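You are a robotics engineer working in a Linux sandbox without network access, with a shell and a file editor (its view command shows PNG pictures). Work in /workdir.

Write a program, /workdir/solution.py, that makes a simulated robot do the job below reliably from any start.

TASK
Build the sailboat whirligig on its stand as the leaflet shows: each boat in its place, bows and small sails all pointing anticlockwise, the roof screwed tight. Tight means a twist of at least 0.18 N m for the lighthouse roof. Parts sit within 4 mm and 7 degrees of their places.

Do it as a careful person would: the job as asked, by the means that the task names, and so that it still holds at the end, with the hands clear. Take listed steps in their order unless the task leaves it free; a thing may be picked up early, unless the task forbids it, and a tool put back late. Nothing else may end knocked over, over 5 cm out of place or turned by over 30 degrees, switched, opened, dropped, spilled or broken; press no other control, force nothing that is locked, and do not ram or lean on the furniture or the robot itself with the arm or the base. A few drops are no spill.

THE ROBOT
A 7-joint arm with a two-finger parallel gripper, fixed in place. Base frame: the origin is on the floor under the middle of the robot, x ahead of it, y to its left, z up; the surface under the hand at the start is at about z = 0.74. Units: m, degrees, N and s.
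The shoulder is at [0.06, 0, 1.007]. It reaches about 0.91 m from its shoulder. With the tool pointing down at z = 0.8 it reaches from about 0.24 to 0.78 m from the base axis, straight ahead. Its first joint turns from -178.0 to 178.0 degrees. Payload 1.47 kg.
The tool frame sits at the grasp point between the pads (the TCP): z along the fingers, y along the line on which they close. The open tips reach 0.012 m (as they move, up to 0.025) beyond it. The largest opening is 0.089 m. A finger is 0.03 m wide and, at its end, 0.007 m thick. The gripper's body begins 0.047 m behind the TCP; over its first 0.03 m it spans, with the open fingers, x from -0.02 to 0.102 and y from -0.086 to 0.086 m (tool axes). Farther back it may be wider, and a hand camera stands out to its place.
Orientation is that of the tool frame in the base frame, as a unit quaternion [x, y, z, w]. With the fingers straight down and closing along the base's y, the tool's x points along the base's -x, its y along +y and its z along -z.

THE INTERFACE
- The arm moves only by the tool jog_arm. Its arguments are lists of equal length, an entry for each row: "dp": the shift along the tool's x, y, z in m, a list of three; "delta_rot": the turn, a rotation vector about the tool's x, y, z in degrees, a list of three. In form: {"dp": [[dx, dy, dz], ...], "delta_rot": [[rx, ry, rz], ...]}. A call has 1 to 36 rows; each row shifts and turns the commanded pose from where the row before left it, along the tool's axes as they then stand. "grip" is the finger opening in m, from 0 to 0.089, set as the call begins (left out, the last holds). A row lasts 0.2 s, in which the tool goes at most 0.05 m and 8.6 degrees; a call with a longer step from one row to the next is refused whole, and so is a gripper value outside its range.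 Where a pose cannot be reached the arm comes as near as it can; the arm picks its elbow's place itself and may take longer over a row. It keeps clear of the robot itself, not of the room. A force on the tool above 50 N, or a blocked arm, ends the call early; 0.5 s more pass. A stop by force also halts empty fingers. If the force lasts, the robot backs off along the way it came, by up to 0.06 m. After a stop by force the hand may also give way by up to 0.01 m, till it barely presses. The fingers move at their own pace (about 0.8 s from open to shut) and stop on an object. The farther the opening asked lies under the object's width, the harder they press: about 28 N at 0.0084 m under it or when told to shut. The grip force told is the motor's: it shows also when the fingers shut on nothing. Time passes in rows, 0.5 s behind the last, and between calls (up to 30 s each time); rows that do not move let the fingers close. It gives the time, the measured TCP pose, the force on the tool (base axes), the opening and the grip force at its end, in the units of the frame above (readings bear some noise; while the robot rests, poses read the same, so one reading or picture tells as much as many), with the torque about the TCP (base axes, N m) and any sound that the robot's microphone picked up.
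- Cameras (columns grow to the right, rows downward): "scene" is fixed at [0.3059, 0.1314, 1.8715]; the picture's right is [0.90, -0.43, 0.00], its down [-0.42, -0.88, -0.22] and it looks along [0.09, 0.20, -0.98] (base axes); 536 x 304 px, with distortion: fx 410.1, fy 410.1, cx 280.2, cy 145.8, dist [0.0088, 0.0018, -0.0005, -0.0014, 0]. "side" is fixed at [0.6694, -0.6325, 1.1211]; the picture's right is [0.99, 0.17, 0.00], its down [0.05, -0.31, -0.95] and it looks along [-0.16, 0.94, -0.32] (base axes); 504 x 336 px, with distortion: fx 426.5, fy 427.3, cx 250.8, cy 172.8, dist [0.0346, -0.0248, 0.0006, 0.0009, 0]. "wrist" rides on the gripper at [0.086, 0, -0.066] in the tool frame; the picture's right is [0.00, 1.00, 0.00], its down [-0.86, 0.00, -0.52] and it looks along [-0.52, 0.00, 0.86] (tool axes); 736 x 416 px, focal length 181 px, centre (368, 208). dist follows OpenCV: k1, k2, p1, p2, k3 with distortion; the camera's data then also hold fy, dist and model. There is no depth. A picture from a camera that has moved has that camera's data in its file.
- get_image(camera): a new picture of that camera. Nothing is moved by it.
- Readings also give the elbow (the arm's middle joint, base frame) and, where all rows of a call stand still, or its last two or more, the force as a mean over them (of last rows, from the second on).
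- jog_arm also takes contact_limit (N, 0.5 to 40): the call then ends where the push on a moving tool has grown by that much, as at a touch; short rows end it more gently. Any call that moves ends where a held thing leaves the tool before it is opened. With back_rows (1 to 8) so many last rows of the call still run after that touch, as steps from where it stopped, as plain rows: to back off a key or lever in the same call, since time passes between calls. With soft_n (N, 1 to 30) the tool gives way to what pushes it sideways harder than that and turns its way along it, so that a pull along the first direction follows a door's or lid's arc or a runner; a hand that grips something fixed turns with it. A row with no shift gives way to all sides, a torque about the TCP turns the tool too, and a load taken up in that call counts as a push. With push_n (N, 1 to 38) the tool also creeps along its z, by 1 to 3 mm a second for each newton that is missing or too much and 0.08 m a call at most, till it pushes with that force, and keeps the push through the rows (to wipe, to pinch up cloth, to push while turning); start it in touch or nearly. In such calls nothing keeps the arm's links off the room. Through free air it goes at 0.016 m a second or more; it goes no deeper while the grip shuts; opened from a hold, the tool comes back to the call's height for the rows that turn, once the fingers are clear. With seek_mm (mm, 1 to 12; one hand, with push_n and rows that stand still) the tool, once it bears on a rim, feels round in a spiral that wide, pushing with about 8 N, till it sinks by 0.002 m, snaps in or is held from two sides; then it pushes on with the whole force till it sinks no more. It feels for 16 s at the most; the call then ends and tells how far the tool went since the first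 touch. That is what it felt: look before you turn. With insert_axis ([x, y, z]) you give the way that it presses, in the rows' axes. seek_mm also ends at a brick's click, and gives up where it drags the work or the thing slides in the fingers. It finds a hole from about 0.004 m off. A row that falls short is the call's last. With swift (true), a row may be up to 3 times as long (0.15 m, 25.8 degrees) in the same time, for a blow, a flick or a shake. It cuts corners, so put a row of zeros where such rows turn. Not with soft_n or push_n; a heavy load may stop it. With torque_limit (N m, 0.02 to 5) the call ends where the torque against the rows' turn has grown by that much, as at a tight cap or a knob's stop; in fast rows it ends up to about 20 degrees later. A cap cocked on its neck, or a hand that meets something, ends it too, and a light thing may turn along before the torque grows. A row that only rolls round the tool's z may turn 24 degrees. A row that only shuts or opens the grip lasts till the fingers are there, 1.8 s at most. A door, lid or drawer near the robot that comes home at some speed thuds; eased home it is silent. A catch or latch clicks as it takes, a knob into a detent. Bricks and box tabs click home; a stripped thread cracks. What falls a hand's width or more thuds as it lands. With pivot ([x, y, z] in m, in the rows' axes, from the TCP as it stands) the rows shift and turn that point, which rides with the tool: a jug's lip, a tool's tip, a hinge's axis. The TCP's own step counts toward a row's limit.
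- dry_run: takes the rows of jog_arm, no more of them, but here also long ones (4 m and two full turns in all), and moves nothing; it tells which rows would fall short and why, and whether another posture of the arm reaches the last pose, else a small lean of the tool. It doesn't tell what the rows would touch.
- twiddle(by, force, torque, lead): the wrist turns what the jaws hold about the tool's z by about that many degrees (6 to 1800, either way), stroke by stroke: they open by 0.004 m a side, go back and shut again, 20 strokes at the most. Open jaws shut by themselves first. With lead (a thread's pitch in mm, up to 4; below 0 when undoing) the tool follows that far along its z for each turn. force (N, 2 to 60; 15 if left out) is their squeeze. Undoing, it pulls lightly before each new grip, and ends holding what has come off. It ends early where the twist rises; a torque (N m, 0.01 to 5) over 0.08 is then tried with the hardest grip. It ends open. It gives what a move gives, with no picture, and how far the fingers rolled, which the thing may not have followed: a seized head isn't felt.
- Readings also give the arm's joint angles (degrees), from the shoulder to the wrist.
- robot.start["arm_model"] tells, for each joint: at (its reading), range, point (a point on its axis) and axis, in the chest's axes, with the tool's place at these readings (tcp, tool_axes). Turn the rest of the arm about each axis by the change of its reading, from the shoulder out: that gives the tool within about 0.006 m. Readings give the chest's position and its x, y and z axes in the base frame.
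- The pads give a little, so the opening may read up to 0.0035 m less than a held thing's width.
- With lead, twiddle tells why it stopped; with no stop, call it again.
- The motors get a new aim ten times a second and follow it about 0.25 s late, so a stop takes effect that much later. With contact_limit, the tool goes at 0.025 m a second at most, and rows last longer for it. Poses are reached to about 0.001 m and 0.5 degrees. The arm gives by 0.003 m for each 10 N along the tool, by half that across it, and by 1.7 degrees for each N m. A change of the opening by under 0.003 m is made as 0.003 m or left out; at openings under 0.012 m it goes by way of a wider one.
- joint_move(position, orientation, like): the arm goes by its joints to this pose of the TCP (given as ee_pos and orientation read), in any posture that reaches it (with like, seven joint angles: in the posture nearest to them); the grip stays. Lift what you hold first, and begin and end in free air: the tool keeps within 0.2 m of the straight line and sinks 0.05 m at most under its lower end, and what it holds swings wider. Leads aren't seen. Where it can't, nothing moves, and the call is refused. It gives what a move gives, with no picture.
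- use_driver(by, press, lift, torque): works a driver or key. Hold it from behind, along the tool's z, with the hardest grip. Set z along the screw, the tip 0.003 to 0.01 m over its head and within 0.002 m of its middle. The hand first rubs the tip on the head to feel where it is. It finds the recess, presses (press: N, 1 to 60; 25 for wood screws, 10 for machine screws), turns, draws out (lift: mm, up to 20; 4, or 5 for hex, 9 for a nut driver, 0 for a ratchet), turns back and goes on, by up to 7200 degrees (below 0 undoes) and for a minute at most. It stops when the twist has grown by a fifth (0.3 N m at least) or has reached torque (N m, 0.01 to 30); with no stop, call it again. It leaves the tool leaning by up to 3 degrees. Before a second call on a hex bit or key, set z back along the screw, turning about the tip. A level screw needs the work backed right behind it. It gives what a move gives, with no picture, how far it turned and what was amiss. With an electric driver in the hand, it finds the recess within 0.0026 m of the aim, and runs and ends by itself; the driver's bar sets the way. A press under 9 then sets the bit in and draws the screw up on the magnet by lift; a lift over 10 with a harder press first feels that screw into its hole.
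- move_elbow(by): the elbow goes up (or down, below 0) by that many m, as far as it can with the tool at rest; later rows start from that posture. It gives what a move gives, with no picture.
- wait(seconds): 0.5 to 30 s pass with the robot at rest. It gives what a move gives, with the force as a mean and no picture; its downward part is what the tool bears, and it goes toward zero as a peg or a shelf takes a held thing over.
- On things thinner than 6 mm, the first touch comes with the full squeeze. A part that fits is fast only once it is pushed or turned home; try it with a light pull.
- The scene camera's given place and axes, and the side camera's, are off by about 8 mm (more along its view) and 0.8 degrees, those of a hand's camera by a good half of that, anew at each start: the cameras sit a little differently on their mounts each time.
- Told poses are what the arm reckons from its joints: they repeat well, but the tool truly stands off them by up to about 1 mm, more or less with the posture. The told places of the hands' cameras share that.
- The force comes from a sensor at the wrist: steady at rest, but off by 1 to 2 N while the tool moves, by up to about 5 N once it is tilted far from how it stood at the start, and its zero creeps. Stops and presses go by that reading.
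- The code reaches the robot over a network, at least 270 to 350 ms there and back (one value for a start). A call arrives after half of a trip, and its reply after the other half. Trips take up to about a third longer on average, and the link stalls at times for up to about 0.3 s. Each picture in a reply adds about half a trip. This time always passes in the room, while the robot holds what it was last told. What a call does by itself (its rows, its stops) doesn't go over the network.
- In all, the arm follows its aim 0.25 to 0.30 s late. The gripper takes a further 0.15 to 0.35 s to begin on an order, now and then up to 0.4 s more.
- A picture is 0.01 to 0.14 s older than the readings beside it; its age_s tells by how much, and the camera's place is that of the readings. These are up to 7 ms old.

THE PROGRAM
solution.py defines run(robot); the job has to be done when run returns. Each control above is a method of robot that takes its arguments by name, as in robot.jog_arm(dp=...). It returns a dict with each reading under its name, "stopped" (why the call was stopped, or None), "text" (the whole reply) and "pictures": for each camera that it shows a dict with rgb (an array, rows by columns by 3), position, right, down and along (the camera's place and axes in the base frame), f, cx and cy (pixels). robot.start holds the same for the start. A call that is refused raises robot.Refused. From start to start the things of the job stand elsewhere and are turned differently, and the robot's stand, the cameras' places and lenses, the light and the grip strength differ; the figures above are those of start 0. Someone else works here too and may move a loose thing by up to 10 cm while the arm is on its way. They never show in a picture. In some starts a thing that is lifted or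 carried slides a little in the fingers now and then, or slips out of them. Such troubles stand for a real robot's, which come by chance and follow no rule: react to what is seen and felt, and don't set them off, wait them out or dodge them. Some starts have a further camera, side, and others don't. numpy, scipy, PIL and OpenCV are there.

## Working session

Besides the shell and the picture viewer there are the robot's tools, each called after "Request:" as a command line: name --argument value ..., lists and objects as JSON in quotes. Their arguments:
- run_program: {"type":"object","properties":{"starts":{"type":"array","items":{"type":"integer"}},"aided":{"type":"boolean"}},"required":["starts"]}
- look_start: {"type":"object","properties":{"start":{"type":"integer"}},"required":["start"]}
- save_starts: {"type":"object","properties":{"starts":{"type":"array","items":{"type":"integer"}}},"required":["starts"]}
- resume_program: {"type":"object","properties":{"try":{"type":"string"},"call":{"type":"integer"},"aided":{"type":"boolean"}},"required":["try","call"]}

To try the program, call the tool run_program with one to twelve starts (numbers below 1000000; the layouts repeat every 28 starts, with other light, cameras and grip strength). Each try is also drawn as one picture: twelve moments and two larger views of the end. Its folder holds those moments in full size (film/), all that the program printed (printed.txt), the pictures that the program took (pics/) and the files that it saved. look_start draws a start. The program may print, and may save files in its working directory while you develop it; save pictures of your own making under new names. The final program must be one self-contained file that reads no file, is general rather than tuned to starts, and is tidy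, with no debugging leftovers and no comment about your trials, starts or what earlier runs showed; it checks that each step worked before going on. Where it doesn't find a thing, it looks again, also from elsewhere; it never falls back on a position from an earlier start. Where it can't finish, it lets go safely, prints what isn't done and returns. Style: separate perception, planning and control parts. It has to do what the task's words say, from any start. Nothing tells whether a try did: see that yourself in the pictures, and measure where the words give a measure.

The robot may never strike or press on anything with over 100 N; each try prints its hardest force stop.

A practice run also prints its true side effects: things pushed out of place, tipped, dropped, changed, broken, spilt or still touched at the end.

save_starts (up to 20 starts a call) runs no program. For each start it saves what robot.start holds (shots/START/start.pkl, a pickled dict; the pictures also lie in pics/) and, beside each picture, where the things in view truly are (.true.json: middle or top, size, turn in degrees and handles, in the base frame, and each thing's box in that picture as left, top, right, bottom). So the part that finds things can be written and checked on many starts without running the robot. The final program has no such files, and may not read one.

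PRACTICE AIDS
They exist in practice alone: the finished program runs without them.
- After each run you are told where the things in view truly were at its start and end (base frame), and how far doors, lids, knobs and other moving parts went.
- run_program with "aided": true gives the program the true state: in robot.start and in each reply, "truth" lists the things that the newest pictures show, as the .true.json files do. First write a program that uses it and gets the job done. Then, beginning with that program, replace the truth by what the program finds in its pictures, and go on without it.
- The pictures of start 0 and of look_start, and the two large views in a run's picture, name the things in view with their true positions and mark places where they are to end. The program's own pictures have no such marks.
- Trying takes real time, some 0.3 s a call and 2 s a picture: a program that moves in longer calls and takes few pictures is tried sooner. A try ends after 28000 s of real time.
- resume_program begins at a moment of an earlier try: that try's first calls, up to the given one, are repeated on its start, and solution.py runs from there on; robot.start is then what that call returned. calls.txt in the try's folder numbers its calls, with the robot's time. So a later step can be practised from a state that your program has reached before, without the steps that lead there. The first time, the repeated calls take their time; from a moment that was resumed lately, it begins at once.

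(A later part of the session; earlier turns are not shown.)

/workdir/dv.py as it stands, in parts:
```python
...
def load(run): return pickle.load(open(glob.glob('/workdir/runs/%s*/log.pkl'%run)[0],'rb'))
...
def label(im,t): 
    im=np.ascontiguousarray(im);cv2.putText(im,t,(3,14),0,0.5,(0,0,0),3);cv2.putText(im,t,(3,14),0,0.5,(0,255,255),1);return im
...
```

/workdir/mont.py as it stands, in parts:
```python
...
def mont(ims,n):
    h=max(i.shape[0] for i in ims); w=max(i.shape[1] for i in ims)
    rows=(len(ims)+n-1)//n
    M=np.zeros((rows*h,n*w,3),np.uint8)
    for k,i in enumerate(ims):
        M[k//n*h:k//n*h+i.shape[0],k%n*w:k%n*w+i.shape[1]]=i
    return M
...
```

```bash
cd /workdir && cat src/00_head.py src/10_models.py src/20_fit.py
```

```text
"""Builds the sailboat whirligig.

The file has five parts: geometry, models of the kit and of the hand, perception,
planning, control, and at the end the job itself. Lengths are in metres, angles in
degrees, and poses are 4 x 4 matrices in the robot's base frame unless noted.
"""
from dataclasses import dataclass, field
from functools import lru_cache
from itertools import product

import cv2
import numpy as np
from scipy.spatial import ConvexHull
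from scipy.spatial.transform import Rotation

MM = 0.001
TABLE_Z = 0.74
SHOULDER = np.array([0.06, 0.0, 1.007])
UP = np.array([0.0, 0.0, 1.0])


class Trouble(Exception):
    """A step did not work; the message says what was seen or felt."""


# ======================================================================================
# Geometry
# ======================================================================================

def make_pose(rotation, position):
    pose = np.eye(4)
    pose[:3, :3], pose[:3, 3] = rotation, position
    return pose


def shift(x=0.0, y=0.0, z=0.0):
    return make_pose(np.eye(3), (x, y, z))


def turn(axis, degrees):
    i, j = {"x": (1, 2), "y": (2, 0), "z": (0, 1)}[axis]
    cos, sin = np.cos(np.radians(degrees)), np.sin(np.radians(degrees))
    pose = np.eye(4)
    pose[i, i], pose[i, j], pose[j, i], pose[j, j] = cos, -sin, sin, cos
    return pose


def twist(vector):
    """The pose for a rotation vector (radians) followed by a shift."""
    return make_pose(Rotation.from_rotvec(vector[:3]).as_matrix(), vector[3:])


def inverse(pose):
    return make_pose(pose[:3, :3].T, -pose[:3, :3].T @ pose[:3, 3])


def apply(pose, points):
    return np.asarray(points) @ pose[:3, :3].T + pose[:3, 3]


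def unit(vectors):
    return vectors / np.maximum(np.linalg.norm(vectors, axis=-1, keepdims=True), 1e-12)


def wrap(degrees):
    return (degrees + 180.0) % 360.0 - 180.0


def heading(pose):
    return np.degrees(np.arctan2(pose[1, 0], pose[0, 0]))


def tilt_of(pose):
    return np.degrees(np.arccos(np.clip(pose[2, 2], -1.0, 1.0)))


def rotation_between(first, second):
    """The rotation vector (degrees, axes of first) that leads from first to second."""
    return Rotation.from_matrix(first[:3, :3].T @ second[:3, :3]).as_rotvec(degrees=True)


def gap(first, second):
    """Distance between the origins of two poses, seen from above."""
    return np.linalg.norm(first[:2, 3] - second[:2, 3])


def bearing(point):
    return np.degrees(np.arctan2(point[1] - SHOULDER[1], point[0] - SHOULDER[0]))


def radius(point):
    return np.hypot(point[0] - SHOULDER[0], point[1] - SHOULDER[1])


def polar(direction, distance, z):
    """A pose at a bearing and distance from the shoulder, its x axis pointing outward."""
    return shift(*SHOULDER[:2], z) @ turn("z", direction) @ shift(distance)


def upright(x, y, z, yaw=0.0):
    return shift(x, y, z) @ turn("z", yaw)


FINGERS_DOWN = turn("x", 180)


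# ======================================================================================
# Models of the kit and of the hand (dimensions in millimetres)
# ======================================================================================

class Shape:
    """A rigid thing: the edges a camera sees, convex solids, and points on its surface."""

    def __init__(self):
        self.points = np.zeros((0, 3))
        self.tangents = np.zeros((0, 3))
        self.weights = np.zeros(0)
        self.cones = []
        self.solids = []
        self.skin = np.zeros((0, 3))

    def _add(self, points, tangents, weight):
        self.points = np.vstack([self.points, points * MM])
        self.tangents = np.vstack([self.tangents, tangents])
        self.weights = np.append(self.weights, np.full(len(points), weight))

    def line(self, corners, weight=1.0, spacing=3.0):
        corners = np.array(corners, float)
        for start, end in zip(corners, corners[1:]):
            count = max(1, round(np.linalg.norm(end - start) / spacing))
            along = (np.arange(count)[:, None] + 1.0) / (count + 1)
            self._add(start + along * (end - start), np.tile(unit(end - start), (count, 1)), weight)
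        return self

    def loop(self, outline, z, weight=1.0, spacing=3.0):
        return self.line([(x, y, z) for x, y in outline + outline[:1]], weight, spacing)

    def ring(self, r, z, x=0.0, weight=1.0):
        angle = np.linspace(0, 2 * np.pi, int(np.clip(2 * r, 16, 80)), endpoint=False)
        cos, sin, zero = np.cos(angle), np.sin(angle), 0 * angle
        self._add(np.c_[x + r * cos, r * sin, z + zero], np.c_[-sin, cos, zero], weight)
        return self

    def solid(self, corners):
        corners = np.array(corners, float) * MM
        planes = np.unique(ConvexHull(corners).equations.round(7), axis=0)
        self.solids.append(planes)
        low, high = corners.min(0), corners.max(0)
        counts = np.ceil((high - low) / (4 * MM)).astype(int) + 1
        grid = np.stack(np.meshgrid(*map(np.linspace, low, high, counts)), -1).reshape(-1, 3)
        depth = (grid @ planes[:, :3].T + planes[:, 3]).max(1)
        self.skin = np.vstack([self.skin, corners, grid[(depth < 0.3 * MM) & (depth > -3 * MM)]])
        return self

    def prism(self, outline, bottom, top):
        return self.solid([(x, y, z) for x, y in outline for z in (bottom, top)])

    def cone(self, r0, z0, r1, z1, x=0.0, weight=1.0):
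        """A truncated cone; its outline in a picture depends on where the camera is."""
        self.cones.append((np.array([r0, z0, r1, z1, x]) * MM, weight))
        angle = np.linspace(0, 2 * np.pi, 24 if r0 > 6 else 8, endpoint=False)
        return self.solid([(x + r * np.cos(a), r * np.sin(a), z)
                           for r, z in ((r0, z0), (r1, z1)) for a in angle])

    def edges_from(self, eye):
        """Edge points, their directions and weights, for a camera at eye (own frame)."""
        found = [(self.points, self.tangents, self.weights)]
        for (r0, z0, r1, z1, x), weight in self.cones:
            away = np.hypot(eye[0] - x, eye[1])
            cosine = (r0 + (r1 - r0) * (eye[2] - z0) / (z1 - z0)) / max(away, 1e-6)
            if abs(cosine) > 0.97 or weight == 0:
                continue
            count = int(np.clip((z1 - z0) / (3 * MM), 2, 24))
            along = (np.arange(count)[:, None] + 0.5) / count
            for side in (-1, 1):
                angle = np.arctan2(eye[1], eye[0] - x) + side * np.arccos(cosine)
                out = np.array([np.cos(angle), np.sin(angle), 0.0])
                low, high = r0 * out + (x, 0, z0), r1 * out + (x, 0, z1)
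                found.append((low + along * (high - low), np.tile(unit(high - low), (count, 1)),
                              np.full(count, weight)))
        return [np.concatenate(column) for column in zip(*found)]

    def hides(self, points, eye, margin):
        """Which points (own frame) lie behind this shape, grown by margin, seen from eye."""
        hidden = np.zeros(len(points), bool)
        for planes in self.solids:
            outside = points @ planes[:, :3].T + planes[:, 3] - margin
            rate = (eye - points) @ planes[:, :3].T
            crossing = -outside / np.where(np.abs(rate) < 1e-12, 1e-12, rate)
            enter = np.where(rate < 0, crossing, 0.0).max(1)
            leave = np.where(rate >= 0, crossing, 1.0).min(1)
            hidden |= np.maximum(enter, 0.0) < np.minimum(leave, 1.0)
        return hidden


def rectangle(x0, x1, half_width):
    return [(x0, -half_width), (x1, -half_width), (x1, half_width), (x0, half_width)]


def circle(r):
    return [(r * np.cos(a), r * np.sin(a)) for a in np.linspace(0, 2 * np.pi, 32, endpoint=False)]


HULL_OUTLINE = [(-45, -12.5), (-21, -18), (15, -18), (44, -12), (67.5, 0),
                (44, 12), (15, 18), (-21, 18), (-45, 12.5)]
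MAINSAIL = [(-60, 22), (-3, 22), (-3, 116)]
JIB = [(3, 22), (36, 22), (3, 96)]
FLAG = [(-3, 117), (-3, 128), (-21, 122.5)]


def drilled_cone(foot, top, height):
    shape = Shape().cone(foot, 0, top, height).ring(top, height).ring(4.5, height, weight=2)
    return shape.ring(foot, 0, weight=0.3)


def roof_shape():
    shape = Shape().cone(20, 0, 20, 10).cone(20, 10, 3, 28).cone(5, 32, 2.5, 39)
    return shape.ring(20, 10).ring(20, 0, weight=0.3).ring(2.5, 39).ring(5, 32, weight=0.5)


def stand_shape():
    shape = Shape().cone(65, 0, 65, 12, weight=0.3).cone(20, 12, 20, 40, weight=0.3)
    shape.cone(4, 40, 4, 186).ring(3, 188, weight=2)
    return shape.ring(65, 12, weight=0.5).ring(20, 40)


def arm_shape(notch_on_top):
    shape = Shape()
    for end in (-1, 1):
        shape.prism(rectangle(14.5 * end, 140 * end, 14), 0, 18)
        shape.line([(14.5 * end, -14, 18), (140 * end, -14, 18), (140 * end, 14, 18),
                    (14.5 * end, 14, 18)], spacing=4)
        shape.cone(4, 18, 4, 33, x=122 * end).ring(4, 33, x=122 * end)
        if notch_on_top:
            shape.line([(14.5 * end, -14, 18), (14.5 * end, 14, 18)], weight=0.5)
        shape.line([(-14.5, 14 * end, 9 if notch_on_top else 18),
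                    (14.5, 14 * end, 9 if notch_on_top else 18)])
    bottom, top = (0, 9) if notch_on_top else (9, 18)
    return shape.prism(rectangle(-14.5, 14.5, 14), bottom, top).ring(4.5, top, weight=2)


def hull_shape():
    shape = Shape().prism(HULL_OUTLINE, 0, 24).loop(HULL_OUTLINE, 24, weight=0.6)
    return shape.ring(5, 24, weight=2).loop(rectangle(13.8, 38.2, 3.2), 24, weight=2, spacing=2)


def sail_shape():
    shape = Shape()
    mast, tab = [(-3, 14), (3, 14), (3, 128), (-3, 128)], [(-11.5, 0), (11.5, 0), (11.5, 21), (-11.5, 21)]
    for outline, half, weight in ((MAINSAIL, 2, 1), (JIB, 2, 1), (mast, 2.5, 1), (FLAG, 1, 1), (tab, 2.5, 0)):
        shape.solid([(x, y, z) for x, z in outline for y in (-half, half)])
        for y in (-half, half) if weight else ():
            shape.line([(x, y, z) for x, z in outline + outline[:1]], spacing=4)
        for x, z in outline if weight else ():
            shape.line([(x, -half, z), (x, half, z)], spacing=1.5)
    return shape


def fingertip(opening):
    """How far the tips reach beyond the TCP: the fingers ride on a linkage."""
    return -0.0299 + np.sqrt(0.055 ** 2 - (opening / 2 - 0.009) ** 2)


def hand_boxes(opening):
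    """The hand as boxes (low and high corner, tool frame); the first two are the tips."""
    half, tip = opening / 2 / MM, fingertip(opening) / MM
    boxes = []
    for x, thick, z0, z1 in ((15, 7, tip - 17, tip), (16, 11, tip - 38, tip - 17),
                             (16, 19, tip - 52, tip - 38), (16, 36, tip - 70, tip - 52)):
        boxes += [((-x, half, z0), (x, half + thick, z1)), ((-x, -half - thick, z0), (x, -half, z1))]
    knuckle = min(half + 56, 87)
    boxes += [((-12, -knuckle, -100), (12, knuckle, tip - 62)),
              ((-28, -54, -75), (28, 54, -47)),
              ((-39, -54, -175), (39, 54, -75)),
              ((-63, -22, -120), (-30, 22, -78)),
              ((70, -18, -100), (108, 18, -58)),
              ((30, -8, -130), (80, 8, -85)),
              ((-50, -50, -290), (50, 50, -175))]
    return np.array(boxes) * MM


@lru_cache(maxsize=None)
def hand_shape(opening_mm):
    """The fingers and the palm, which hide things from the hand camera."""
    shape = Shape()
    for low, high in hand_boxes(opening_mm * MM)[:10]:
        shape.solids.append(np.vstack([np.c_[np.eye(3), -high], np.c_[-np.eye(3), low]]))
    return shape


# ======================================================================================
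# Perception
# ======================================================================================

CAMERA_MOUNT = shift(0.0865, 0, -0.067) @ turn("y", -31.16) @ turn("z", 90)
ON_TABLE = (0, 0, 5.0, 8.0, 8.0, 0)


@dataclass(eq=False)
class Body:
    """A shape with a pose; while it is held, the pose is given in the tool frame.

    play is how far a fit may turn it (degrees) and shift it (mm) about and along the
    x, y and z axes of the frame pivot, which is given in the body's own frame.
    """
    shape: Shape
    pose: np.ndarray
    play: tuple = ON_TABLE
    held: bool = False
    pivot: np.ndarray = field(default_factory=lambda: np.eye(4))

    def pose_in(self, view):
        return view.tool @ self.pose if self.held else self.pose


class HandCamera:
    """Holds the estimate of how the camera truly sits, relative to its told pose."""

    def __init__(self):
        self.error = np.zeros(6)


class View:
    """One picture of the hand camera."""

    def __init__(self, picture, camera, opening):
        axes = np.column_stack([picture["right"], picture["down"], picture["along"]])
        self.told = make_pose(Rotation.from_matrix(axes).as_matrix(), picture["position"])
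        self.tool = self.told @ inverse(CAMERA_MOUNT)
        self.camera, self.hand = camera, hand_shape(round(opening / MM))
        self.focal = picture["f"]
        self.centre = np.array([picture["cx"], picture["cy"]]) - 0.5
        self.image = cv2.GaussianBlur(np.asarray(picture["rgb"], np.float32), (0, 0), 0.6)
        self.size = np.array(self.image.shape[1::-1])

    @property
    def pose(self):
        return self.told @ twist(self.camera.error)

    def project(self, points):
        local = apply(inverse(self.pose), points)
        return self.centre + self.focal * local[..., :2] / np.maximum(local[..., 2:], 1e-3)

    def sees(self, points, others=()):
        """Which points are in the picture and hidden neither by the hand nor by others."""
        pixels, eye = self.project(points), self.pose[:3, 3]
        seen = ((pixels > 4) & (pixels < self.size - 5)).all(-1)
        for shape, pose in [(self.hand, self.tool)] + [(b.shape, b.pose_in(self)) for b in others]:
            back = inverse(pose)
            seen[seen] = ~shape.hides(apply(back, points[seen]), apply(back, eye), 1.2 * MM)
        return seen

    def edges_of(self, body, others=()):
        """The visible edge points of a body: places, pixels, pixel normals and weights."""
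        pose = body.pose_in(self)
        eye = apply(inverse(pose), self.pose[:3, 3])
        points, tangents, weights = body.shape.edges_from(eye)
        seen = ~body.shape.hides(points, eye, -0.25 * MM)
        points, tangents = apply(pose, points), tangents @ pose[:3, :3].T
        seen[seen] = self.sees(points[seen], [b for b in others if b is not body])
        points, pixels = points[seen], self.project(points[seen])
        along = unit(self.project(points + 0.5 * MM * tangents[seen]) - pixels)
        return points, pixels, along[:, ::-1] * (1, -1), weights[seen]

    def sample(self, pixels, image=None):
        pixels = np.asarray(pixels, np.float32)
        return cv2.remap(self.image if image is None else image, pixels[..., 0], pixels[..., 1],
                         cv2.INTER_LINEAR, borderMode=cv2.BORDER_REPLICATE)

    def find_edges(self, pixels, normals, reach):
        """For each pixel, the offset along its normal to the likeliest edge, and its contrast."""
        steps = np.arange(-reach - 2.0, reach + 2.01, 0.5)
        profile = self.sample(pixels[:, None] + steps[:, None] * normals[:, None])
        slope = np.linalg.norm(profile[:, 2:] - profile[:, :-2], axis=2)
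        before, middle, after = slope[:, :-2], slope[:, 1:-1], slope[:, 2:]
        merit = np.sqrt(middle) * np.exp(-0.5 * (steps[2:-2] / (0.6 * reach)) ** 2)
        merit *= (middle >= before) & (middle > after)
        pick = np.arange(len(pixels)), merit.argmax(1)
        bend = np.minimum(before[pick] - 2 * middle[pick] + after[pick], -1e-6)
        offset = steps[2:-2][pick[1]] + np.clip(0.25 * (before[pick] - after[pick]) / bend, -0.5, 0.5)
        return offset, middle[pick] * (merit[pick] > 0)


def contrast_weight(contrast):
    return np.clip((contrast - 2.0) / 10.0, 0.0, 1.0)


def play_of(body):
    return np.r_[np.radians(body.play[:3]), np.array(body.play[3:]) * MM]


def fit(bodies, views, others=(), reaches=(4, 3, 2, 1.5, 1.5), calibrate=False):
    """Moves the bodies (and the camera's mount) until their edges lie on those in the views."""
    camera, everything = views[0].camera, list(bodies) + list(others)
    mount_play = np.r_[np.radians([0.8] * 3), [6 * MM] * 3] * calibrate
    play = np.concatenate([play_of(body) for body in bodies] + [mount_play])
    free, moved = play > 0, np.r_[np.zeros(6 * len(bodies)), camera.error]
    for reach in reaches:
        rows, offsets, weights = [np.zeros((0, len(play)))], [np.zeros(0)], [np.zeros(0)]
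        for view, (index, body) in product(views, enumerate(bodies)):
            points, pixels, normals, weight = view.edges_of(body, everything)
            if len(points) < 5:
                continue
            offset, contrast = view.find_edges(pixels, normals, reach)
            local = apply(inverse(view.pose), points)
            pull = np.c_[normals, -(normals * local[:, :2]).sum(1) / local[:, 2]] * view.focal / local[:, 2:]
            frame = body.pose_in(view) @ body.pivot
            pull_own = pull @ view.pose[:3, :3].T @ frame[:3, :3]
            row = np.zeros((len(points), len(play)))
            row[:, 6 * index:6 * index + 6] = np.c_[np.cross(apply(inverse(frame), points), pull_own), pull_own]
            row[:, -6:] = -np.c_[np.cross(local, pull), pull]
            rows.append(row)
            offsets.append(offset)
            weights.append(weight * contrast_weight(contrast))
        rows, offsets, weights = np.vstack(rows)[:, free], np.concatenate(offsets), np.concatenate(weights)
        step, stiffness = np.zeros(len(play)), 1 / play[free] ** 2
        for scale in (0.6, 0.4, 0.3, 0.3):
            trust = weights / (1 + ((offsets - rows @ step[free]) / (scale * reach)) ** 2) ** 2
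            step[free] = np.linalg.solve(rows.T * trust @ rows + np.diag(stiffness),
                                         rows.T @ (trust * offsets) - stiffness * moved[free])
        moved += step
        camera.error = moved[-6:].copy()
        for index, body in enumerate(bodies):
            body.pose = body.pose @ body.pivot @ twist(step[6 * index:6 * index + 6]) @ inverse(body.pivot)


def support(body, views, others=()):
    """The share of a body's visible edges that the views bear out (0 if too few are visible)."""
    agreed = total = 0.0
    for view in views:
        points, pixels, normals, weight = view.edges_of(body, others)
        if len(points) >= 5:
            offset, contrast = view.find_edges(pixels, normals, 1.5)
            agreed += (weight * contrast_weight(contrast) * np.exp(-0.5 * (offset / 0.8) ** 2)).sum()
            total += weight.sum()
    return agreed / max(total, 15.0)
```

```bash
cd /workdir && cat exp/lib1x.py exp/common.py exp/e1.py dv.py tr.py build.py mont.py
```

```text
import numpy as np, cv2, pickle
from scipy.spatial.transform import Rotation as Rot
CAMP=np.array([0.0865,0,-0.067])
SH=np.array([0.06,0,1.007])

def rz(a): return Rot.from_euler('z',a,degrees=True).as_matrix()
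def tool(yaw,tilt=0):
    """yaw: direction of tool +x (camera side). tilt>0: fingers lean toward the camera side (camera goes up)"""
    return rz(yaw)@Rot.from_euler('y',-tilt,degrees=True).as_matrix()@np.diag([1.,-1,-1])
def az(p): return np.degrees(np.arctan2(p[1]-SH[1],p[0]-SH[0]))
class Kin:
    def __init__(s,start):
        m=start['arm_model'];C=np.array(start['chest axes']).T;c=np.array(start['chest position'])
        s.at=np.array(m['at']);s.rng=np.array(m['range']);s.pt=np.array(m['point'])@C.T+c;s.ax=np.array(m['axis'])@C.T
        s.ax/=np.linalg.norm(s.ax,axis=1)[:,None]
        s.tcp=C@np.array(m['tcp'])+c;s.R=Rot.from_matrix(C@np.array(m['tool_axes']).T).as_matrix()
    def fk(s,q):
        Rs=Rot.from_rotvec(s.ax*np.radians(q-s.at)[:,None]).as_matrix()
        R=np.eye(3);t=np.zeros(3);P=[];A=[]
        for i in range(7):
            P.append(R@s.pt[i]+t);A.append(R@s.ax[i])
            t=t+R@(s.pt[i]-Rs[i]@s.pt[i]);R=R@Rs[i]
        return R@s.tcp+t,R@s.R,np.array(P),np.array(A)
    def ik(s,p,R):
        a=az(p);yaw=np.degrees(np.arctan2(R[1,0],R[0,0]))
        q=np.array([a,20,0,90,0,70,wrap(a-yaw)]);fr=[0,1,3,4,5,6]
        for it in range(60):
            t,Q,P,A=s.fk(q);e=np.r_[p-t,0.3*Rot.from_matrix(R@Q.T).as_rotvec()]
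            if np.linalg.norm(e)<2e-4: break
            J=np.r_[np.cross(A,t-P).T,0.3*A.T][:,fr]
            d=np.degrees(np.linalg.solve(J.T@J+1e-4*np.eye(6),J.T@e))
            q[fr]+=d*min(1,15/np.abs(d).max()); q[3]=max(q[3],22)
        q[6]=wrap(q[6])
        return q,np.linalg.norm(e)
class A:
    def __init__(s,robot):
        s.r=robot; s.last=robot.start; s.sync(); s.kin=Kin(robot.start); s.log=[]; s.v=True
    def meas(s): return np.array(s.last['ee_pos']),Rot.from_quat(s.last['orientation']).as_matrix()
    def sync(s): s.p,s.R=s.meas()
    def rep(s,tag):
        p,R=s.meas();L=s.last
        if s.v: print(tag,np.round(s.p,4),'err',np.round((p-s.p)*1000,1),np.round(Rot.from_matrix(R@s.R.T).as_rotvec(degrees=True),2),L['stopped'],'t',L['time_s'],'F',L['force'],L['ft_torque'],'w',L['gripper_width'],L['grasp_force'],np.round(L['joint angles']).astype(int).tolist(),'|'.join(l for l in L['text'].split('\n') if l.split(':')[0] not in ('time_s','ee_pos','orientation','force','ft_torque','gripper_width','grasp_force','joint angles','elbow','chest position','chest axes')))
    def follow(s,poses,grip=None,extra=0,tag='go',**kw):
        dps=[];drs=[];p,R=s.p,s.R
        for p2,R2 in poses:
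            dps.append((R.T@(p2-p)).tolist());drs.append(Rot.from_matrix(R.T@R2).as_rotvec(degrees=True).tolist());p,R=p2,R2
        dps+=[[0,0,0]]*extra;drs+=[[0,0,0]]*extra
        if grip is not None: kw['grip']=grip
        for k in range(0,len(dps),36):
            s.last=s.r.jog_arm(dp=dps[k:k+36],delta_rot=drs[k:k+36],**kw)
            if s.last['stopped']: break
        s.p=p;s.R=R;s.rep(tag)
        if s.last['stopped'] or np.linalg.norm(s.meas()[0]-p)>0.006 or 'push_n' in kw or 'soft_n' in kw: s.sync()
        return s.last
    def line(s,p0,R0,p,R,step=0.04,rstep=8):
        rv=Rot.from_matrix(R0.T@R).as_rotvec(degrees=True)
        n=int(max(1,np.ceil(np.linalg.norm(p-p0)/step),np.ceil(np.linalg.norm(rv)/rstep)))
        return [(p0+(p-p0)*k/n,R0@Rot.from_rotvec(rv*k/n,degrees=True).as_matrix()) for k in range(1,n+1)]
    def go(s,p,R=None,step=0.04,rstep=8,**kw):
        return s.follow(s.line(s.p,s.R,np.array(p,float),s.R if R is None else R,step,rstep),**kw)
    def arc(s,p0,R0,p1,R1):
        def dec(p,R):
            a=az(p);Q=rz(-a)@R;z=Q[:,2]
            ax=np.cross([0,0,-1],z);n=np.linalg.norm(ax);lean=ax/n*np.arctan2(n,-z[2]) if n>1e-9 else np.zeros(3)
            F=Rot.from_rotvec(-lean).as_matrix()@Q
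            return np.r_[a,np.hypot(*(p-SH)[:2]),p[2],np.degrees(np.arctan2(F[1,0],F[0,0])),lean]
        u,v=dec(p0,R0),dec(p1,R1)
        def enc(w): return SH*[1,1,0]+rz(w[0])@[w[1],0,w[2]],rz(w[0])@Rot.from_rotvec(w[4:]).as_matrix()@tool(w[3])
        d=v-u
        n=int(np.ceil(max(1,np.hypot(np.hypot(np.radians(d[0])*max(u[1],v[1]),d[1]),d[2])/0.04,(abs(d[0]+d[3])+np.degrees(np.linalg.norm(d[4:])))/8)))
        return [enc(u+d*k/n) for k in range(1,n+1)]
    def travel(s,p,R,h=1.0,**kw):
        p=np.array(p,float)
        a=np.r_[s.p[:2],max(h,s.p[2])];b=np.r_[p[:2],max(h,p[2])]
        P=s.line(s.p,s.R,a,s.R)+s.arc(a,s.R,b,R)+s.line(b,R,p,R)
        return s.follow(P,tag='travel',**kw)
    def jm(s,p,R):
        q,e=s.kin.ik(np.array(p),R)
        s.last=s.r.joint_move(position=list(map(float,p)),orientation=Rot.from_matrix(R).as_quat().tolist(),like=q.tolist())
        s.p=np.array(p,float);s.R=R;s.rep('jm %s'%np.round(q))
    def pic(s,c='wrist',tag=''):
        r=s.r.get_image(camera=c); p=dict(r['pictures'][c]);p['tag']=tag;p['cam']=c;p['reading']={k:v for k,v in s.last.items() if k not in('pictures','truth')};p['truth']=r.get('truth');s.log.append(p);pickle.dump(s.log,open('log.pkl','wb'));return p

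import pickle
np.set_printoptions(suppress=True,precision=4,linewidth=200)
SH_={'brass bearing disc':drilled_cone(28,28,8),'white tower piece':drilled_cone(26,22,45),'black tower piece':drilled_cone(22,17,35),'gallery disc':drilled_cone(27,27,9),'lantern bead':drilled_cone(15,15,22),'whirligig stand':stand_shape(),'teal cross arm':arm_shape(True),'white cross arm':arm_shape(False)}
for c in ('red','blue','green','orange'): SH_[c+' boat hull']=hull_shape()
class X:
    def __init__(s,robot):
        s.a=A(robot);s.cam=HandCamera();s.B={};s.r=robot
        for t in robot.start['truth']:
            if t['name'] in SH_:
                c=t['centre'];s.B[t['name'].split()[0]+('arm' if 'arm' in t['name'] else '')]=Body(SH_[t['name']],upright(c[0],c[1],t['foot_top_z'][0],t['yaw'])@shift(-0.0115 if 'hull' in t['name'] else 0))
    def view(s,tag=''):
        p=s.a.pic(tag=tag);v=View(p,s.cam,s.a.last['gripper_width']);p['err']=s.cam.error.copy();return v
    def go(s,T,**kw): return s.a.go(T[:3,3],T[:3,:3],**kw)
    def travel(s,T,**kw): return s.a.travel(T[:3,3],T[:3,:3],**kw)
    def T(s): return make_pose(s.a.R,s.a.p)
    def M(s): p,R=s.a.meas();return make_pose(R,p)
    def exact(s,T):
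        s.a.sync();s.go(T,extra=1,step=0.02)
        s.a.sync();s.go(T,extra=1)
    def calib(s):
        a=s.a;a.go(a.p+[0,0,0.1]);st=s.B['whirligig'].pose[:3,3]
        a.jm(np.r_[st[:2],1.1],tool(az(st)));V=[]
        for y in (-135,-45,45,135):
            s.travel(upright(st[0],st[1],0.97,az(st)+y)@shift(0.03)@FINGERS_DOWN,h=0.97,extra=1);V.append(s.view('cal'))
        near=[b for b in s.B.values() if gap(b.pose,s.B['whirligig'].pose)<0.35]
        fit(near,V,calibrate=True,reaches=(6,4,3,2,1.5,1.5));print('cal',np.degrees(s.cam.error[:3]),s.cam.error[3:]*1000,[round(support(b,V),2) for b in near])
    def pick(s,name,yaw,w,open_,tipz,off=0,tilt=0):
        b=s.B[name]
        G=upright(*b.pose[:2,3],b.pose[2,3]+tipz,yaw)@shift(off)@turn('y',-tilt)@FINGERS_DOWN@shift(0,0,-fingertip(w))
        s.travel(shift(0,0,0.06)@G,grip=open_,extra=1,h=1.02);v=s.view(name);p0=b.pose.copy();fit([b],[v],reaches=(6,4,2,1.5));print(name,'refit',(b.pose-p0)[:3,3]*1000,support(b,[v]))
        G=b.pose@inverse(p0)@G
        s.a.sync();s.go(G,contact_limit=4,step=0.01);s.go(s.T(),grip=max(w-0.012,0),extra=2);G=s.M()
        b.pose=inverse(G)@b.pose;b.held=True
        s.go(shift(0,0,0.04)@s.T(),extra=2);v=s.view(name+' held');s.heldfit(b,v);return b
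    def heldfit(s,b,v):
        p0=b.pose.copy();b.pivot=inverse(b.pose)@shift(0,0,0.018);b.play=(0.5,5,0.5,3,1,3);fit([b],[v],reaches=(5,3,2,1.5))
        s.a.log[-1]['held']=b.pose.copy()
        print('held',b.pose[:3,3]*1000,'d',(b.pose-p0)[:3,3]*1000,rotation_between(p0,b.pose),round(support(b,[v]),2))
    def over(s,b,yaw,z,side=0.0):
        st=s.B['whirligig']
        def target(): 
            T=upright(*st.pose[:2,3],z,0)@inverse(b.pose);return upright(*st.pose[:2,3],z,yaw-heading(T))@inverse(b.pose)
        s.travel(shift(0,0,0.02)@target()@shift(-0.04,side),h=1.0,extra=1);v=s.view('pre');s.heldfit(b,v);p0=st.pose.copy();fit([st],[v],[b]);print('stand',st.pose[:3,3],(st.pose-p0)[:3,3]*1000,support(st,[v],[b]))
        s.exact(target())
    def down(s,d,lim=3,step=0.005):
        r=s.go(shift(0,0,-d)@s.T(),contact_limit=lim,step=step);return bool(r['stopped'])
    def release(s,b,w):
        b.pose=s.M()@b.pose;b.held=False;b.play=ON_TABLE;b.pivot=np.eye(4)
        s.go(s.T(),grip=w,extra=3);s.go(shift(0,0,1.02-s.a.p[2])@s.T())
def run(robot):
    x=X(robot);a=x.a;x.calib();st=x.B['whirligig'].pose[:3,3];A0=az(st)
    T=upright(st[0],st[1],0.96,A0)@shift(0.03)@FINGERS_DOWN;x.travel(T,h=0.96)
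    for d in [(0.04,0,0),(0,0.04,0),(-0.04,0,0),(0,-0.04,0),(0,0,0.04),(0.001,0,0),(-0.001,0,0)]:
        x.go(shift(*d)@T);x.go(T,extra=1);v=x.view('rep');b=Body(stand_shape(),x.B['whirligig'].pose.copy());fit([b],[v])
        print('REP read',(x.M()-T)[:3,3]*1000,'cam',(v.tool-T)[:3,3]*1000,rotation_between(T,v.tool),'stand',(b.pose-x.B['whirligig'].pose)[:3,3]*1000)
    b=x.pick('brass',az(x.B['brass'].pose[:3,3]),0.056,0.075,0.002)
    x.over(b,A0,0.932);x.down(0.08);x.view('deep');x.release(b,0.07);a.pic('side')
    t=x.B['tealarm'];y=heading(t.pose);y=y if abs(wrap(y-A0))>90 else y+180
    b=x.pick('tealarm',y,0.028,0.045,0.002,off=0.078);x.over(b,A0+135,0.932,0.05);x.down(0.146);x.view('deep');x.release(b,0.04)
    t=x.B['whitearm'];y=heading(t.pose);y=y if abs(wrap(y-A0))>90 else y+180
    b=x.pick('whitearm',y,0.028,0.045,0.002,off=0.078);x.over(b,A0+45,0.932,0.05);x.down(0.146);x.view('deep');x.release(b,0.04);a.pic('side')
    b=x.pick('white',az(x.B['white'].pose[:3,3]),0.046,0.07,0.03);x.over(b,A0,0.932);x.down(0.09);x.release(b,0.06)
    b=x.pick('black',az(x.B['black'].pose[:3,3]),0.038,0.06,0.018);x.over(b,A0,0.932);x.down(0.09);x.release(b,0.06)
    b=x.pick('gallery',az(x.B['gallery'].pose[:3,3]),0.054,0.075,0.002);x.over(b,A0,0.932);x.down(0.06);x.release(b,0.07)
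    b=x.pick('lantern',az(x.B['lantern'].pose[:3,3]),0.03,0.05,0.005);x.over(b,A0,0.932);x.down(0.06);x.release(b,0.05)
    a.pic('side');x.view('end')
import glob,pickle,cv2,numpy as np
for f in sorted(glob.glob('/workdir/src/*.py')): exec(compile(open(f).read(),f,'exec'))
from mont import mont
def load(run): return pickle.load(open(glob.glob('/workdir/runs/%s*/log.pkl'%run)[0],'rb'))
def mkviews(L,cam): 
    V=[]
    for p in L:
        v=View(p,cam,p['reading']['gripper_width']);v.rgb=p['rgb'];v.tag=p['tag'];V.append(v)
    return V
def overlay(v,bodies,others=(),z=4,size=None,pad=12):
    E=[v.edges_of(b,list(bodies)+list(others)) for b in bodies];px=np.vstack([e[1] for e in E])
    if len(px)==0: return np.zeros((50,50,3),np.uint8)
    lo=np.maximum(px.min(0)-pad,0).astype(int);hi=np.minimum(px.max(0)+pad,v.size).astype(int)
    if size: z=size/max(hi-lo)
    im=cv2.resize(np.ascontiguousarray(v.rgb[lo[1]:hi[1],lo[0]:hi[0],::-1]),None,fx=z,fy=z,interpolation=cv2.INTER_CUBIC)
    for p in px: cv2.circle(im,tuple(np.round(((p-lo+0.5)*z-0.5)*4).astype(int)),4,(255,0,255),-1,cv2.LINE_AA,2)
    return im
def label(im,t): 
    im=np.ascontiguousarray(im);cv2.putText(im,t,(3,14),0,0.5,(0,0,0),3);cv2.putText(im,t,(3,14),0,0.5,(0,255,255),1);return im
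np.set_printoptions(suppress=True,precision=4,linewidth=200)
import json,glob,pickle,numpy as np
def truth(k):
    T={}
    for f in glob.glob('shots/%d/pics/*.true.json'%k):
        for t in json.load(open(f))['things']:
            key=t['name'] if t['name']!='wooden sail' else ('sail',round(t['centre'][0],2),round(t['centre'][1],2))
            T[key]=t
    return T
if __name__=='__main__':
    names=set()
    for k in range(40):
        T=truth(k); s=pickle.load(open('shots/%d/start.pkl'%k,'rb'))
        st=T.get('whirligig stand')
        ch=s['chest position']
        rs={n:np.hypot(t['centre'][0]-0.06,t['centre'][1]) for n,t in T.items()}
        print(k,len(T),list(s['pictures']),'ee',s['ee_pos'],np.round(s['orientation'],2),'chest',ch,'stand',st and st['centre'],st and round(rs['whirligig stand'],2),'r',round(min(rs.values()),2),round(max(rs.values()),2),max(rs,key=rs.get), 'z',st and st['foot_top_z'])
        names|={n for n in T if isinstance(n,str)}
    print(names)
    for k in range(40):
        T=truth(k)
        for n,t in T.items():
            if 'roof' in n: print(t); break
        else: continue
        break
import sys,glob
parts=sorted(glob.glob('/workdir/src/*.py'))
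extra=sys.argv[1:]
open('/workdir/solution.py','w').write(''.join(open(f).read() for f in parts+extra))
import pickle,numpy as np,cv2,sys
def mont(ims,n):
    h=max(i.shape[0] for i in ims); w=max(i.shape[1] for i in ims)
    rows=(len(ims)+n-1)//n
    M=np.zeros((rows*h,n*w,3),np.uint8)
    for k,i in enumerate(ims):
        M[k//n*h:k//n*h+i.shape[0],k%n*w:k%n*w+i.shape[1]]=i
    return M
if __name__=='__main__':
    for c in ['scene','side','wrist']:
        for a in range(0,36,12):
            ims=[]
            for k in range(a,a+12):
                s=pickle.load(open('shots/%d/start.pkl'%k,'rb'))
                if c not in s['pictures']: continue
                im=s['pictures'][c]['rgb'][:,:,::-1].copy()
                cv2.putText(im,str(k),(5,20),0,0.7,(0,255,255),2)
                ims.append(im)
            cv2.imwrite('v/m_%s_%d.png'%(c,a),mont(ims,3))
```

```bash
cd /workdir && grep -o -i -E "(sound|thud|click|heard|microphone)[^|]*" runs/006_start15/printed.txt | sort | uniq -c; grep -n -i -E "thud|sound" runs/006_start15/printed.txt | cut -c1-100; grep stopped runs/006_start15/printed.txt | head -2; ls runs/006_start15; head -30 runs/006_start15/calls.txt | cut -c1-200; python3 - <<'E'
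import pickle
s=pickle.load(open('/workdir/shots/0/start.pkl','rb'))
print({k:v for k,v in s.items() if k not in('pictures',)})
E
```

```text
      2 heard: thud
42:go [ 0.5338 -0.0701  0.941 ] err [-0.5 -0.5  1.1] [0. 0. 0.] None t 72.2 F [0.1, 0.1, 0.3] [0.01,
56:go [ 0.4877 -0.0073  0.945 ] err [0.  0.1 0.3] [0. 0. 0.] None t 100.9 F [0.1, 0.1, 0.0] [-0.01, 
go [ 0.5337 -0.07    0.8761] err [ 0.1 -0.1 64.9] [ 0.14 -0.05  0.14] stopped in row 5: the force on the tool changed by as much as was asked; the commanded pose now lies on the row's line, as far along as the tool got t 69.6 F [-0.6, 0.3, -1.2] [0.0, 0.02, -0.01] w 0.0562 27.9 [-19, 2, 11, 119, -1, 57, 0] joints allow a turn about the tool's z of: [170.0, -170.0]|stopped in row 5: the force on the tool changed by as much as was asked; the commanded pose now lies on the row's line, as far along as the tool got
go [ 0.4877 -0.0075  0.8136] err [ -0.    0.2 131.4] [0.12 0.01 0.17] stopped in row 5: the force on the tool changed by as much as was asked; the commanded pose now lies on the row's line, as far along as the tool got t 98.3 F [0.1, 0.2, -0.7] [0.01, 0.05, -0.01] w 0.0281 27.7 [0, -7, -2, 128, 0, 58, -128] joints allow a turn about the tool's z of: [300.0, -50.0]|stopped in row 5: the force on the tool changed by as much as was asked; the commanded pose now lies on the row's line, as far along as the tool got
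calls.txt
film
film.png
log.pkl
pics
printed.txt
solution.py
1 1.3 s jog_arm
2 4.8 s joint_move
3 9.7 s jog_arm
4 10.0 s get_image
5 14.0 s jog_arm
6 14.3 s get_image
7 18.3 s jog_arm
8 18.6 s get_image
9 22.6 s jog_arm
10 22.9 s get_image
11 28.7 s jog_arm
12 30.0 s jog_arm
13 31.4 s jog_arm
14 31.7 s get_image
15 33.0 s jog_arm
16 34.2 s jog_arm
17 34.5 s get_image
18 36.1 s jog_arm
19 37.5 s jog_arm
20 37.8 s get_image
21 39.2 s jog_arm
22 40.6 s jog_arm
23 41.0 s get_image
24 42.4 s jog_arm
25 43.8 s jog_arm
26 44.1 s get_image
27 45.3 s jog_arm
28 46.6 s jog_arm
29 46.9 s get_image
30 48.1 s jog_arm
{'stopped': None, 'text': 'time_s: 0.0\nee_pos: [0.3906, 0.3642, 1.0613]\norientation: [0.0, 1.0, 0.0, 0.0]\nforce: [0.0, 0.0, 0.0]\nft_torque: [0.0, 0.0, 0.0]\ngripper_width: 0.0888\ngrasp_force: 0.1\njoint angles: [47.5, 2.4, 0.3, 98.6, 0.0, 79.0, -132.3]\nelbow: [0.1039, 0.0479, 1.298]\nchest position: [-0.0002, -0.0, 1.007]\nchest axes: [[1.0, -0.0002, 0.0], [0.0002, 1.0, 0.0], [0.0, 0.0, 1.0]]', 'time_s': 0.0, 'ee_pos': [0.3906, 0.3642, 1.0613], 'orientation': [0.0, 1.0, 0.0, 0.0], 'force': [0.0, 0.0, 0.0], 'ft_torque': [0.0, 0.0, 0.0], 'gripper_width': 0.0888, 'grasp_force': 0.1, 'joint angles': [47.5, 2.4, 0.3, 98.6, 0.0, 79.0, -132.3], 'elbow': [0.1039, 0.0479, 1.298], 'chest position': [-0.0002, -0.0, 1.007], 'chest axes': [[1.0, -0.0002, 0.0], [0.0002, 1.0, 0.0], [0.0, 0.0, 1.0]], 'arm_model': {'at': [47.5, 2.4, 0.28, 98.61, 0.01, 78.96, -132.26], 'range': [[-175.0, 175.0], [-116.0, 118.0], [-175.0, 175.0], [-3.0, 181.0], [-175.0, 175.0], [-95.0, 178.0], [-175.0, 175.0]], 'point': [[0.06, 0.0, 0.0], [0.06, 0.0, 0.0], [0.0683, 0.009, 0.2927], [0.1035, 0.0479, 0.2905], [0.3394, 0.3078, 0.3012], [0.3394, 0.3078, 0.3012], [0.3905, 0.3641, 0.2043]], 'axis': [[0.0, 0.0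, 1.0], [-0.7373, 0.6756, 0.0], [0.0282, 0.0308, 0.9991], [-0.7405, 0.672, 0.0002], [0.6596, 0.7269, -0.1909], [-0.7405, 0.672, 0.0004], [0.0001, 0.0007, -1.0]], 'slides': [False, False, False, False, False, False, False], 'tcp': [0.3905, 0.3642, 0.0545], 'tool_axes': [[-1.0, -0.0006, -0.0001], [-0.0006, 1.0, 0.0007], [0.0001, 0.0007, -1.0]]}}
```

View /workdir/runs/006_start15/film.png

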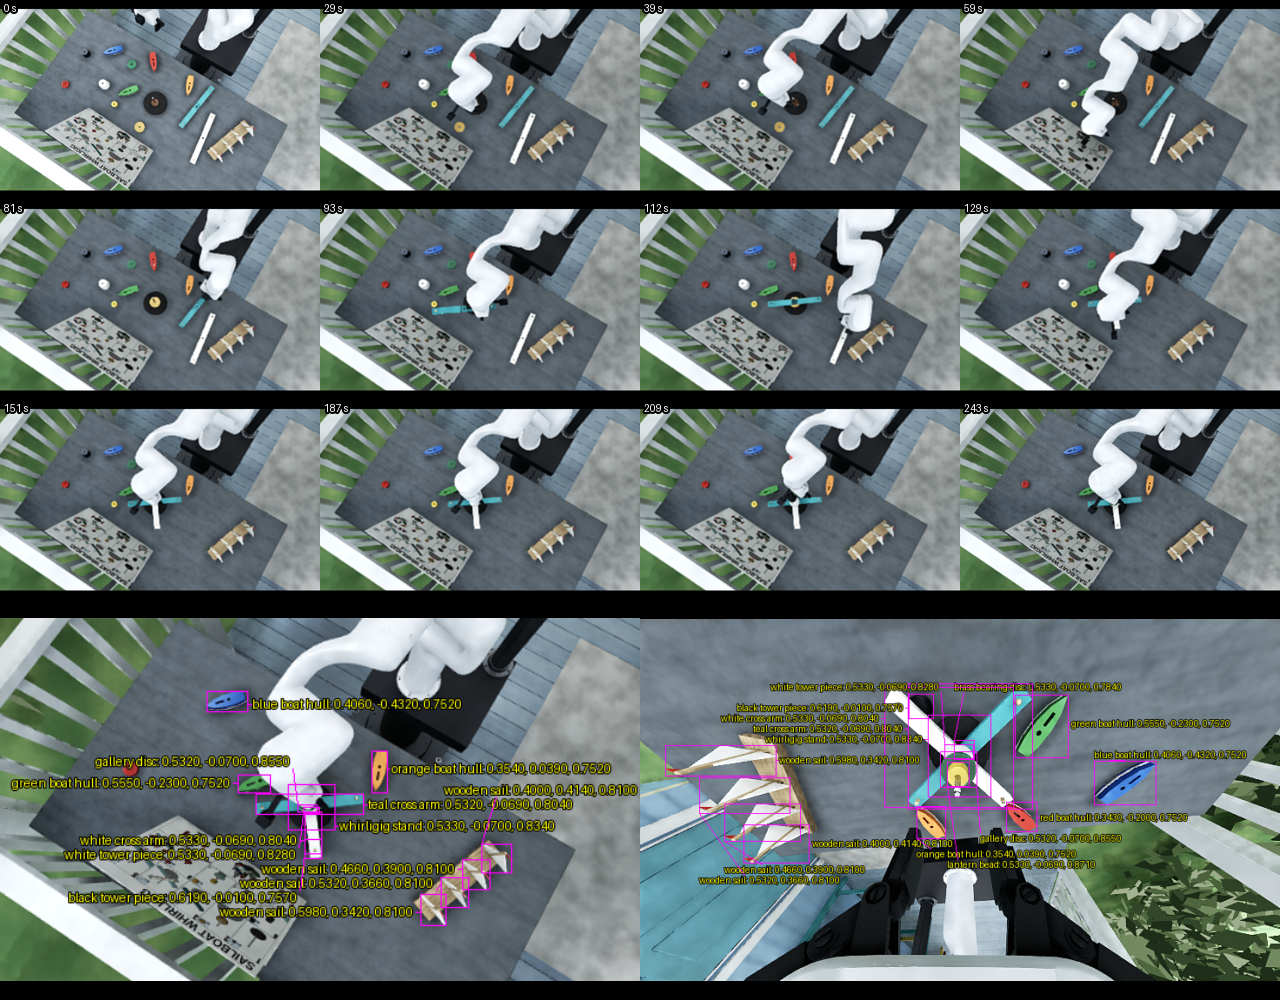

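```bash
cd /workdir && python3 - <<'E'
from dv import *
for r in ('004','005','006'):
    L=load(r);print(r,[(i,p['cam'][:2],p['tag']) for i,p in enumerate(L)])
L=load('006')
ims=[label(np.ascontiguousarray(p['rgb'][:,:,::-1]),'%d %s'%(i,p['tag'])) for i,p in enumerate(L) if p['tag'] in('pre','deep')][:6]
cv2.imwrite('v/a.png',mont(ims,2))
E
```

```text
Traceback (most recent call last):
  File "<stdin>", line 3, in <module>
  File "/workdir/dv.py", line 4, in load
    def load(run): return pickle.load(open(glob.glob('/workdir/runs/%s*/log.pkl'%run)[0],'rb'))
                                           ~~~~~~~~~~~~~~~~~~~~~~~~~~~~~~~~~~~~~~~~~~^^^
IndexError: list index out of range
```

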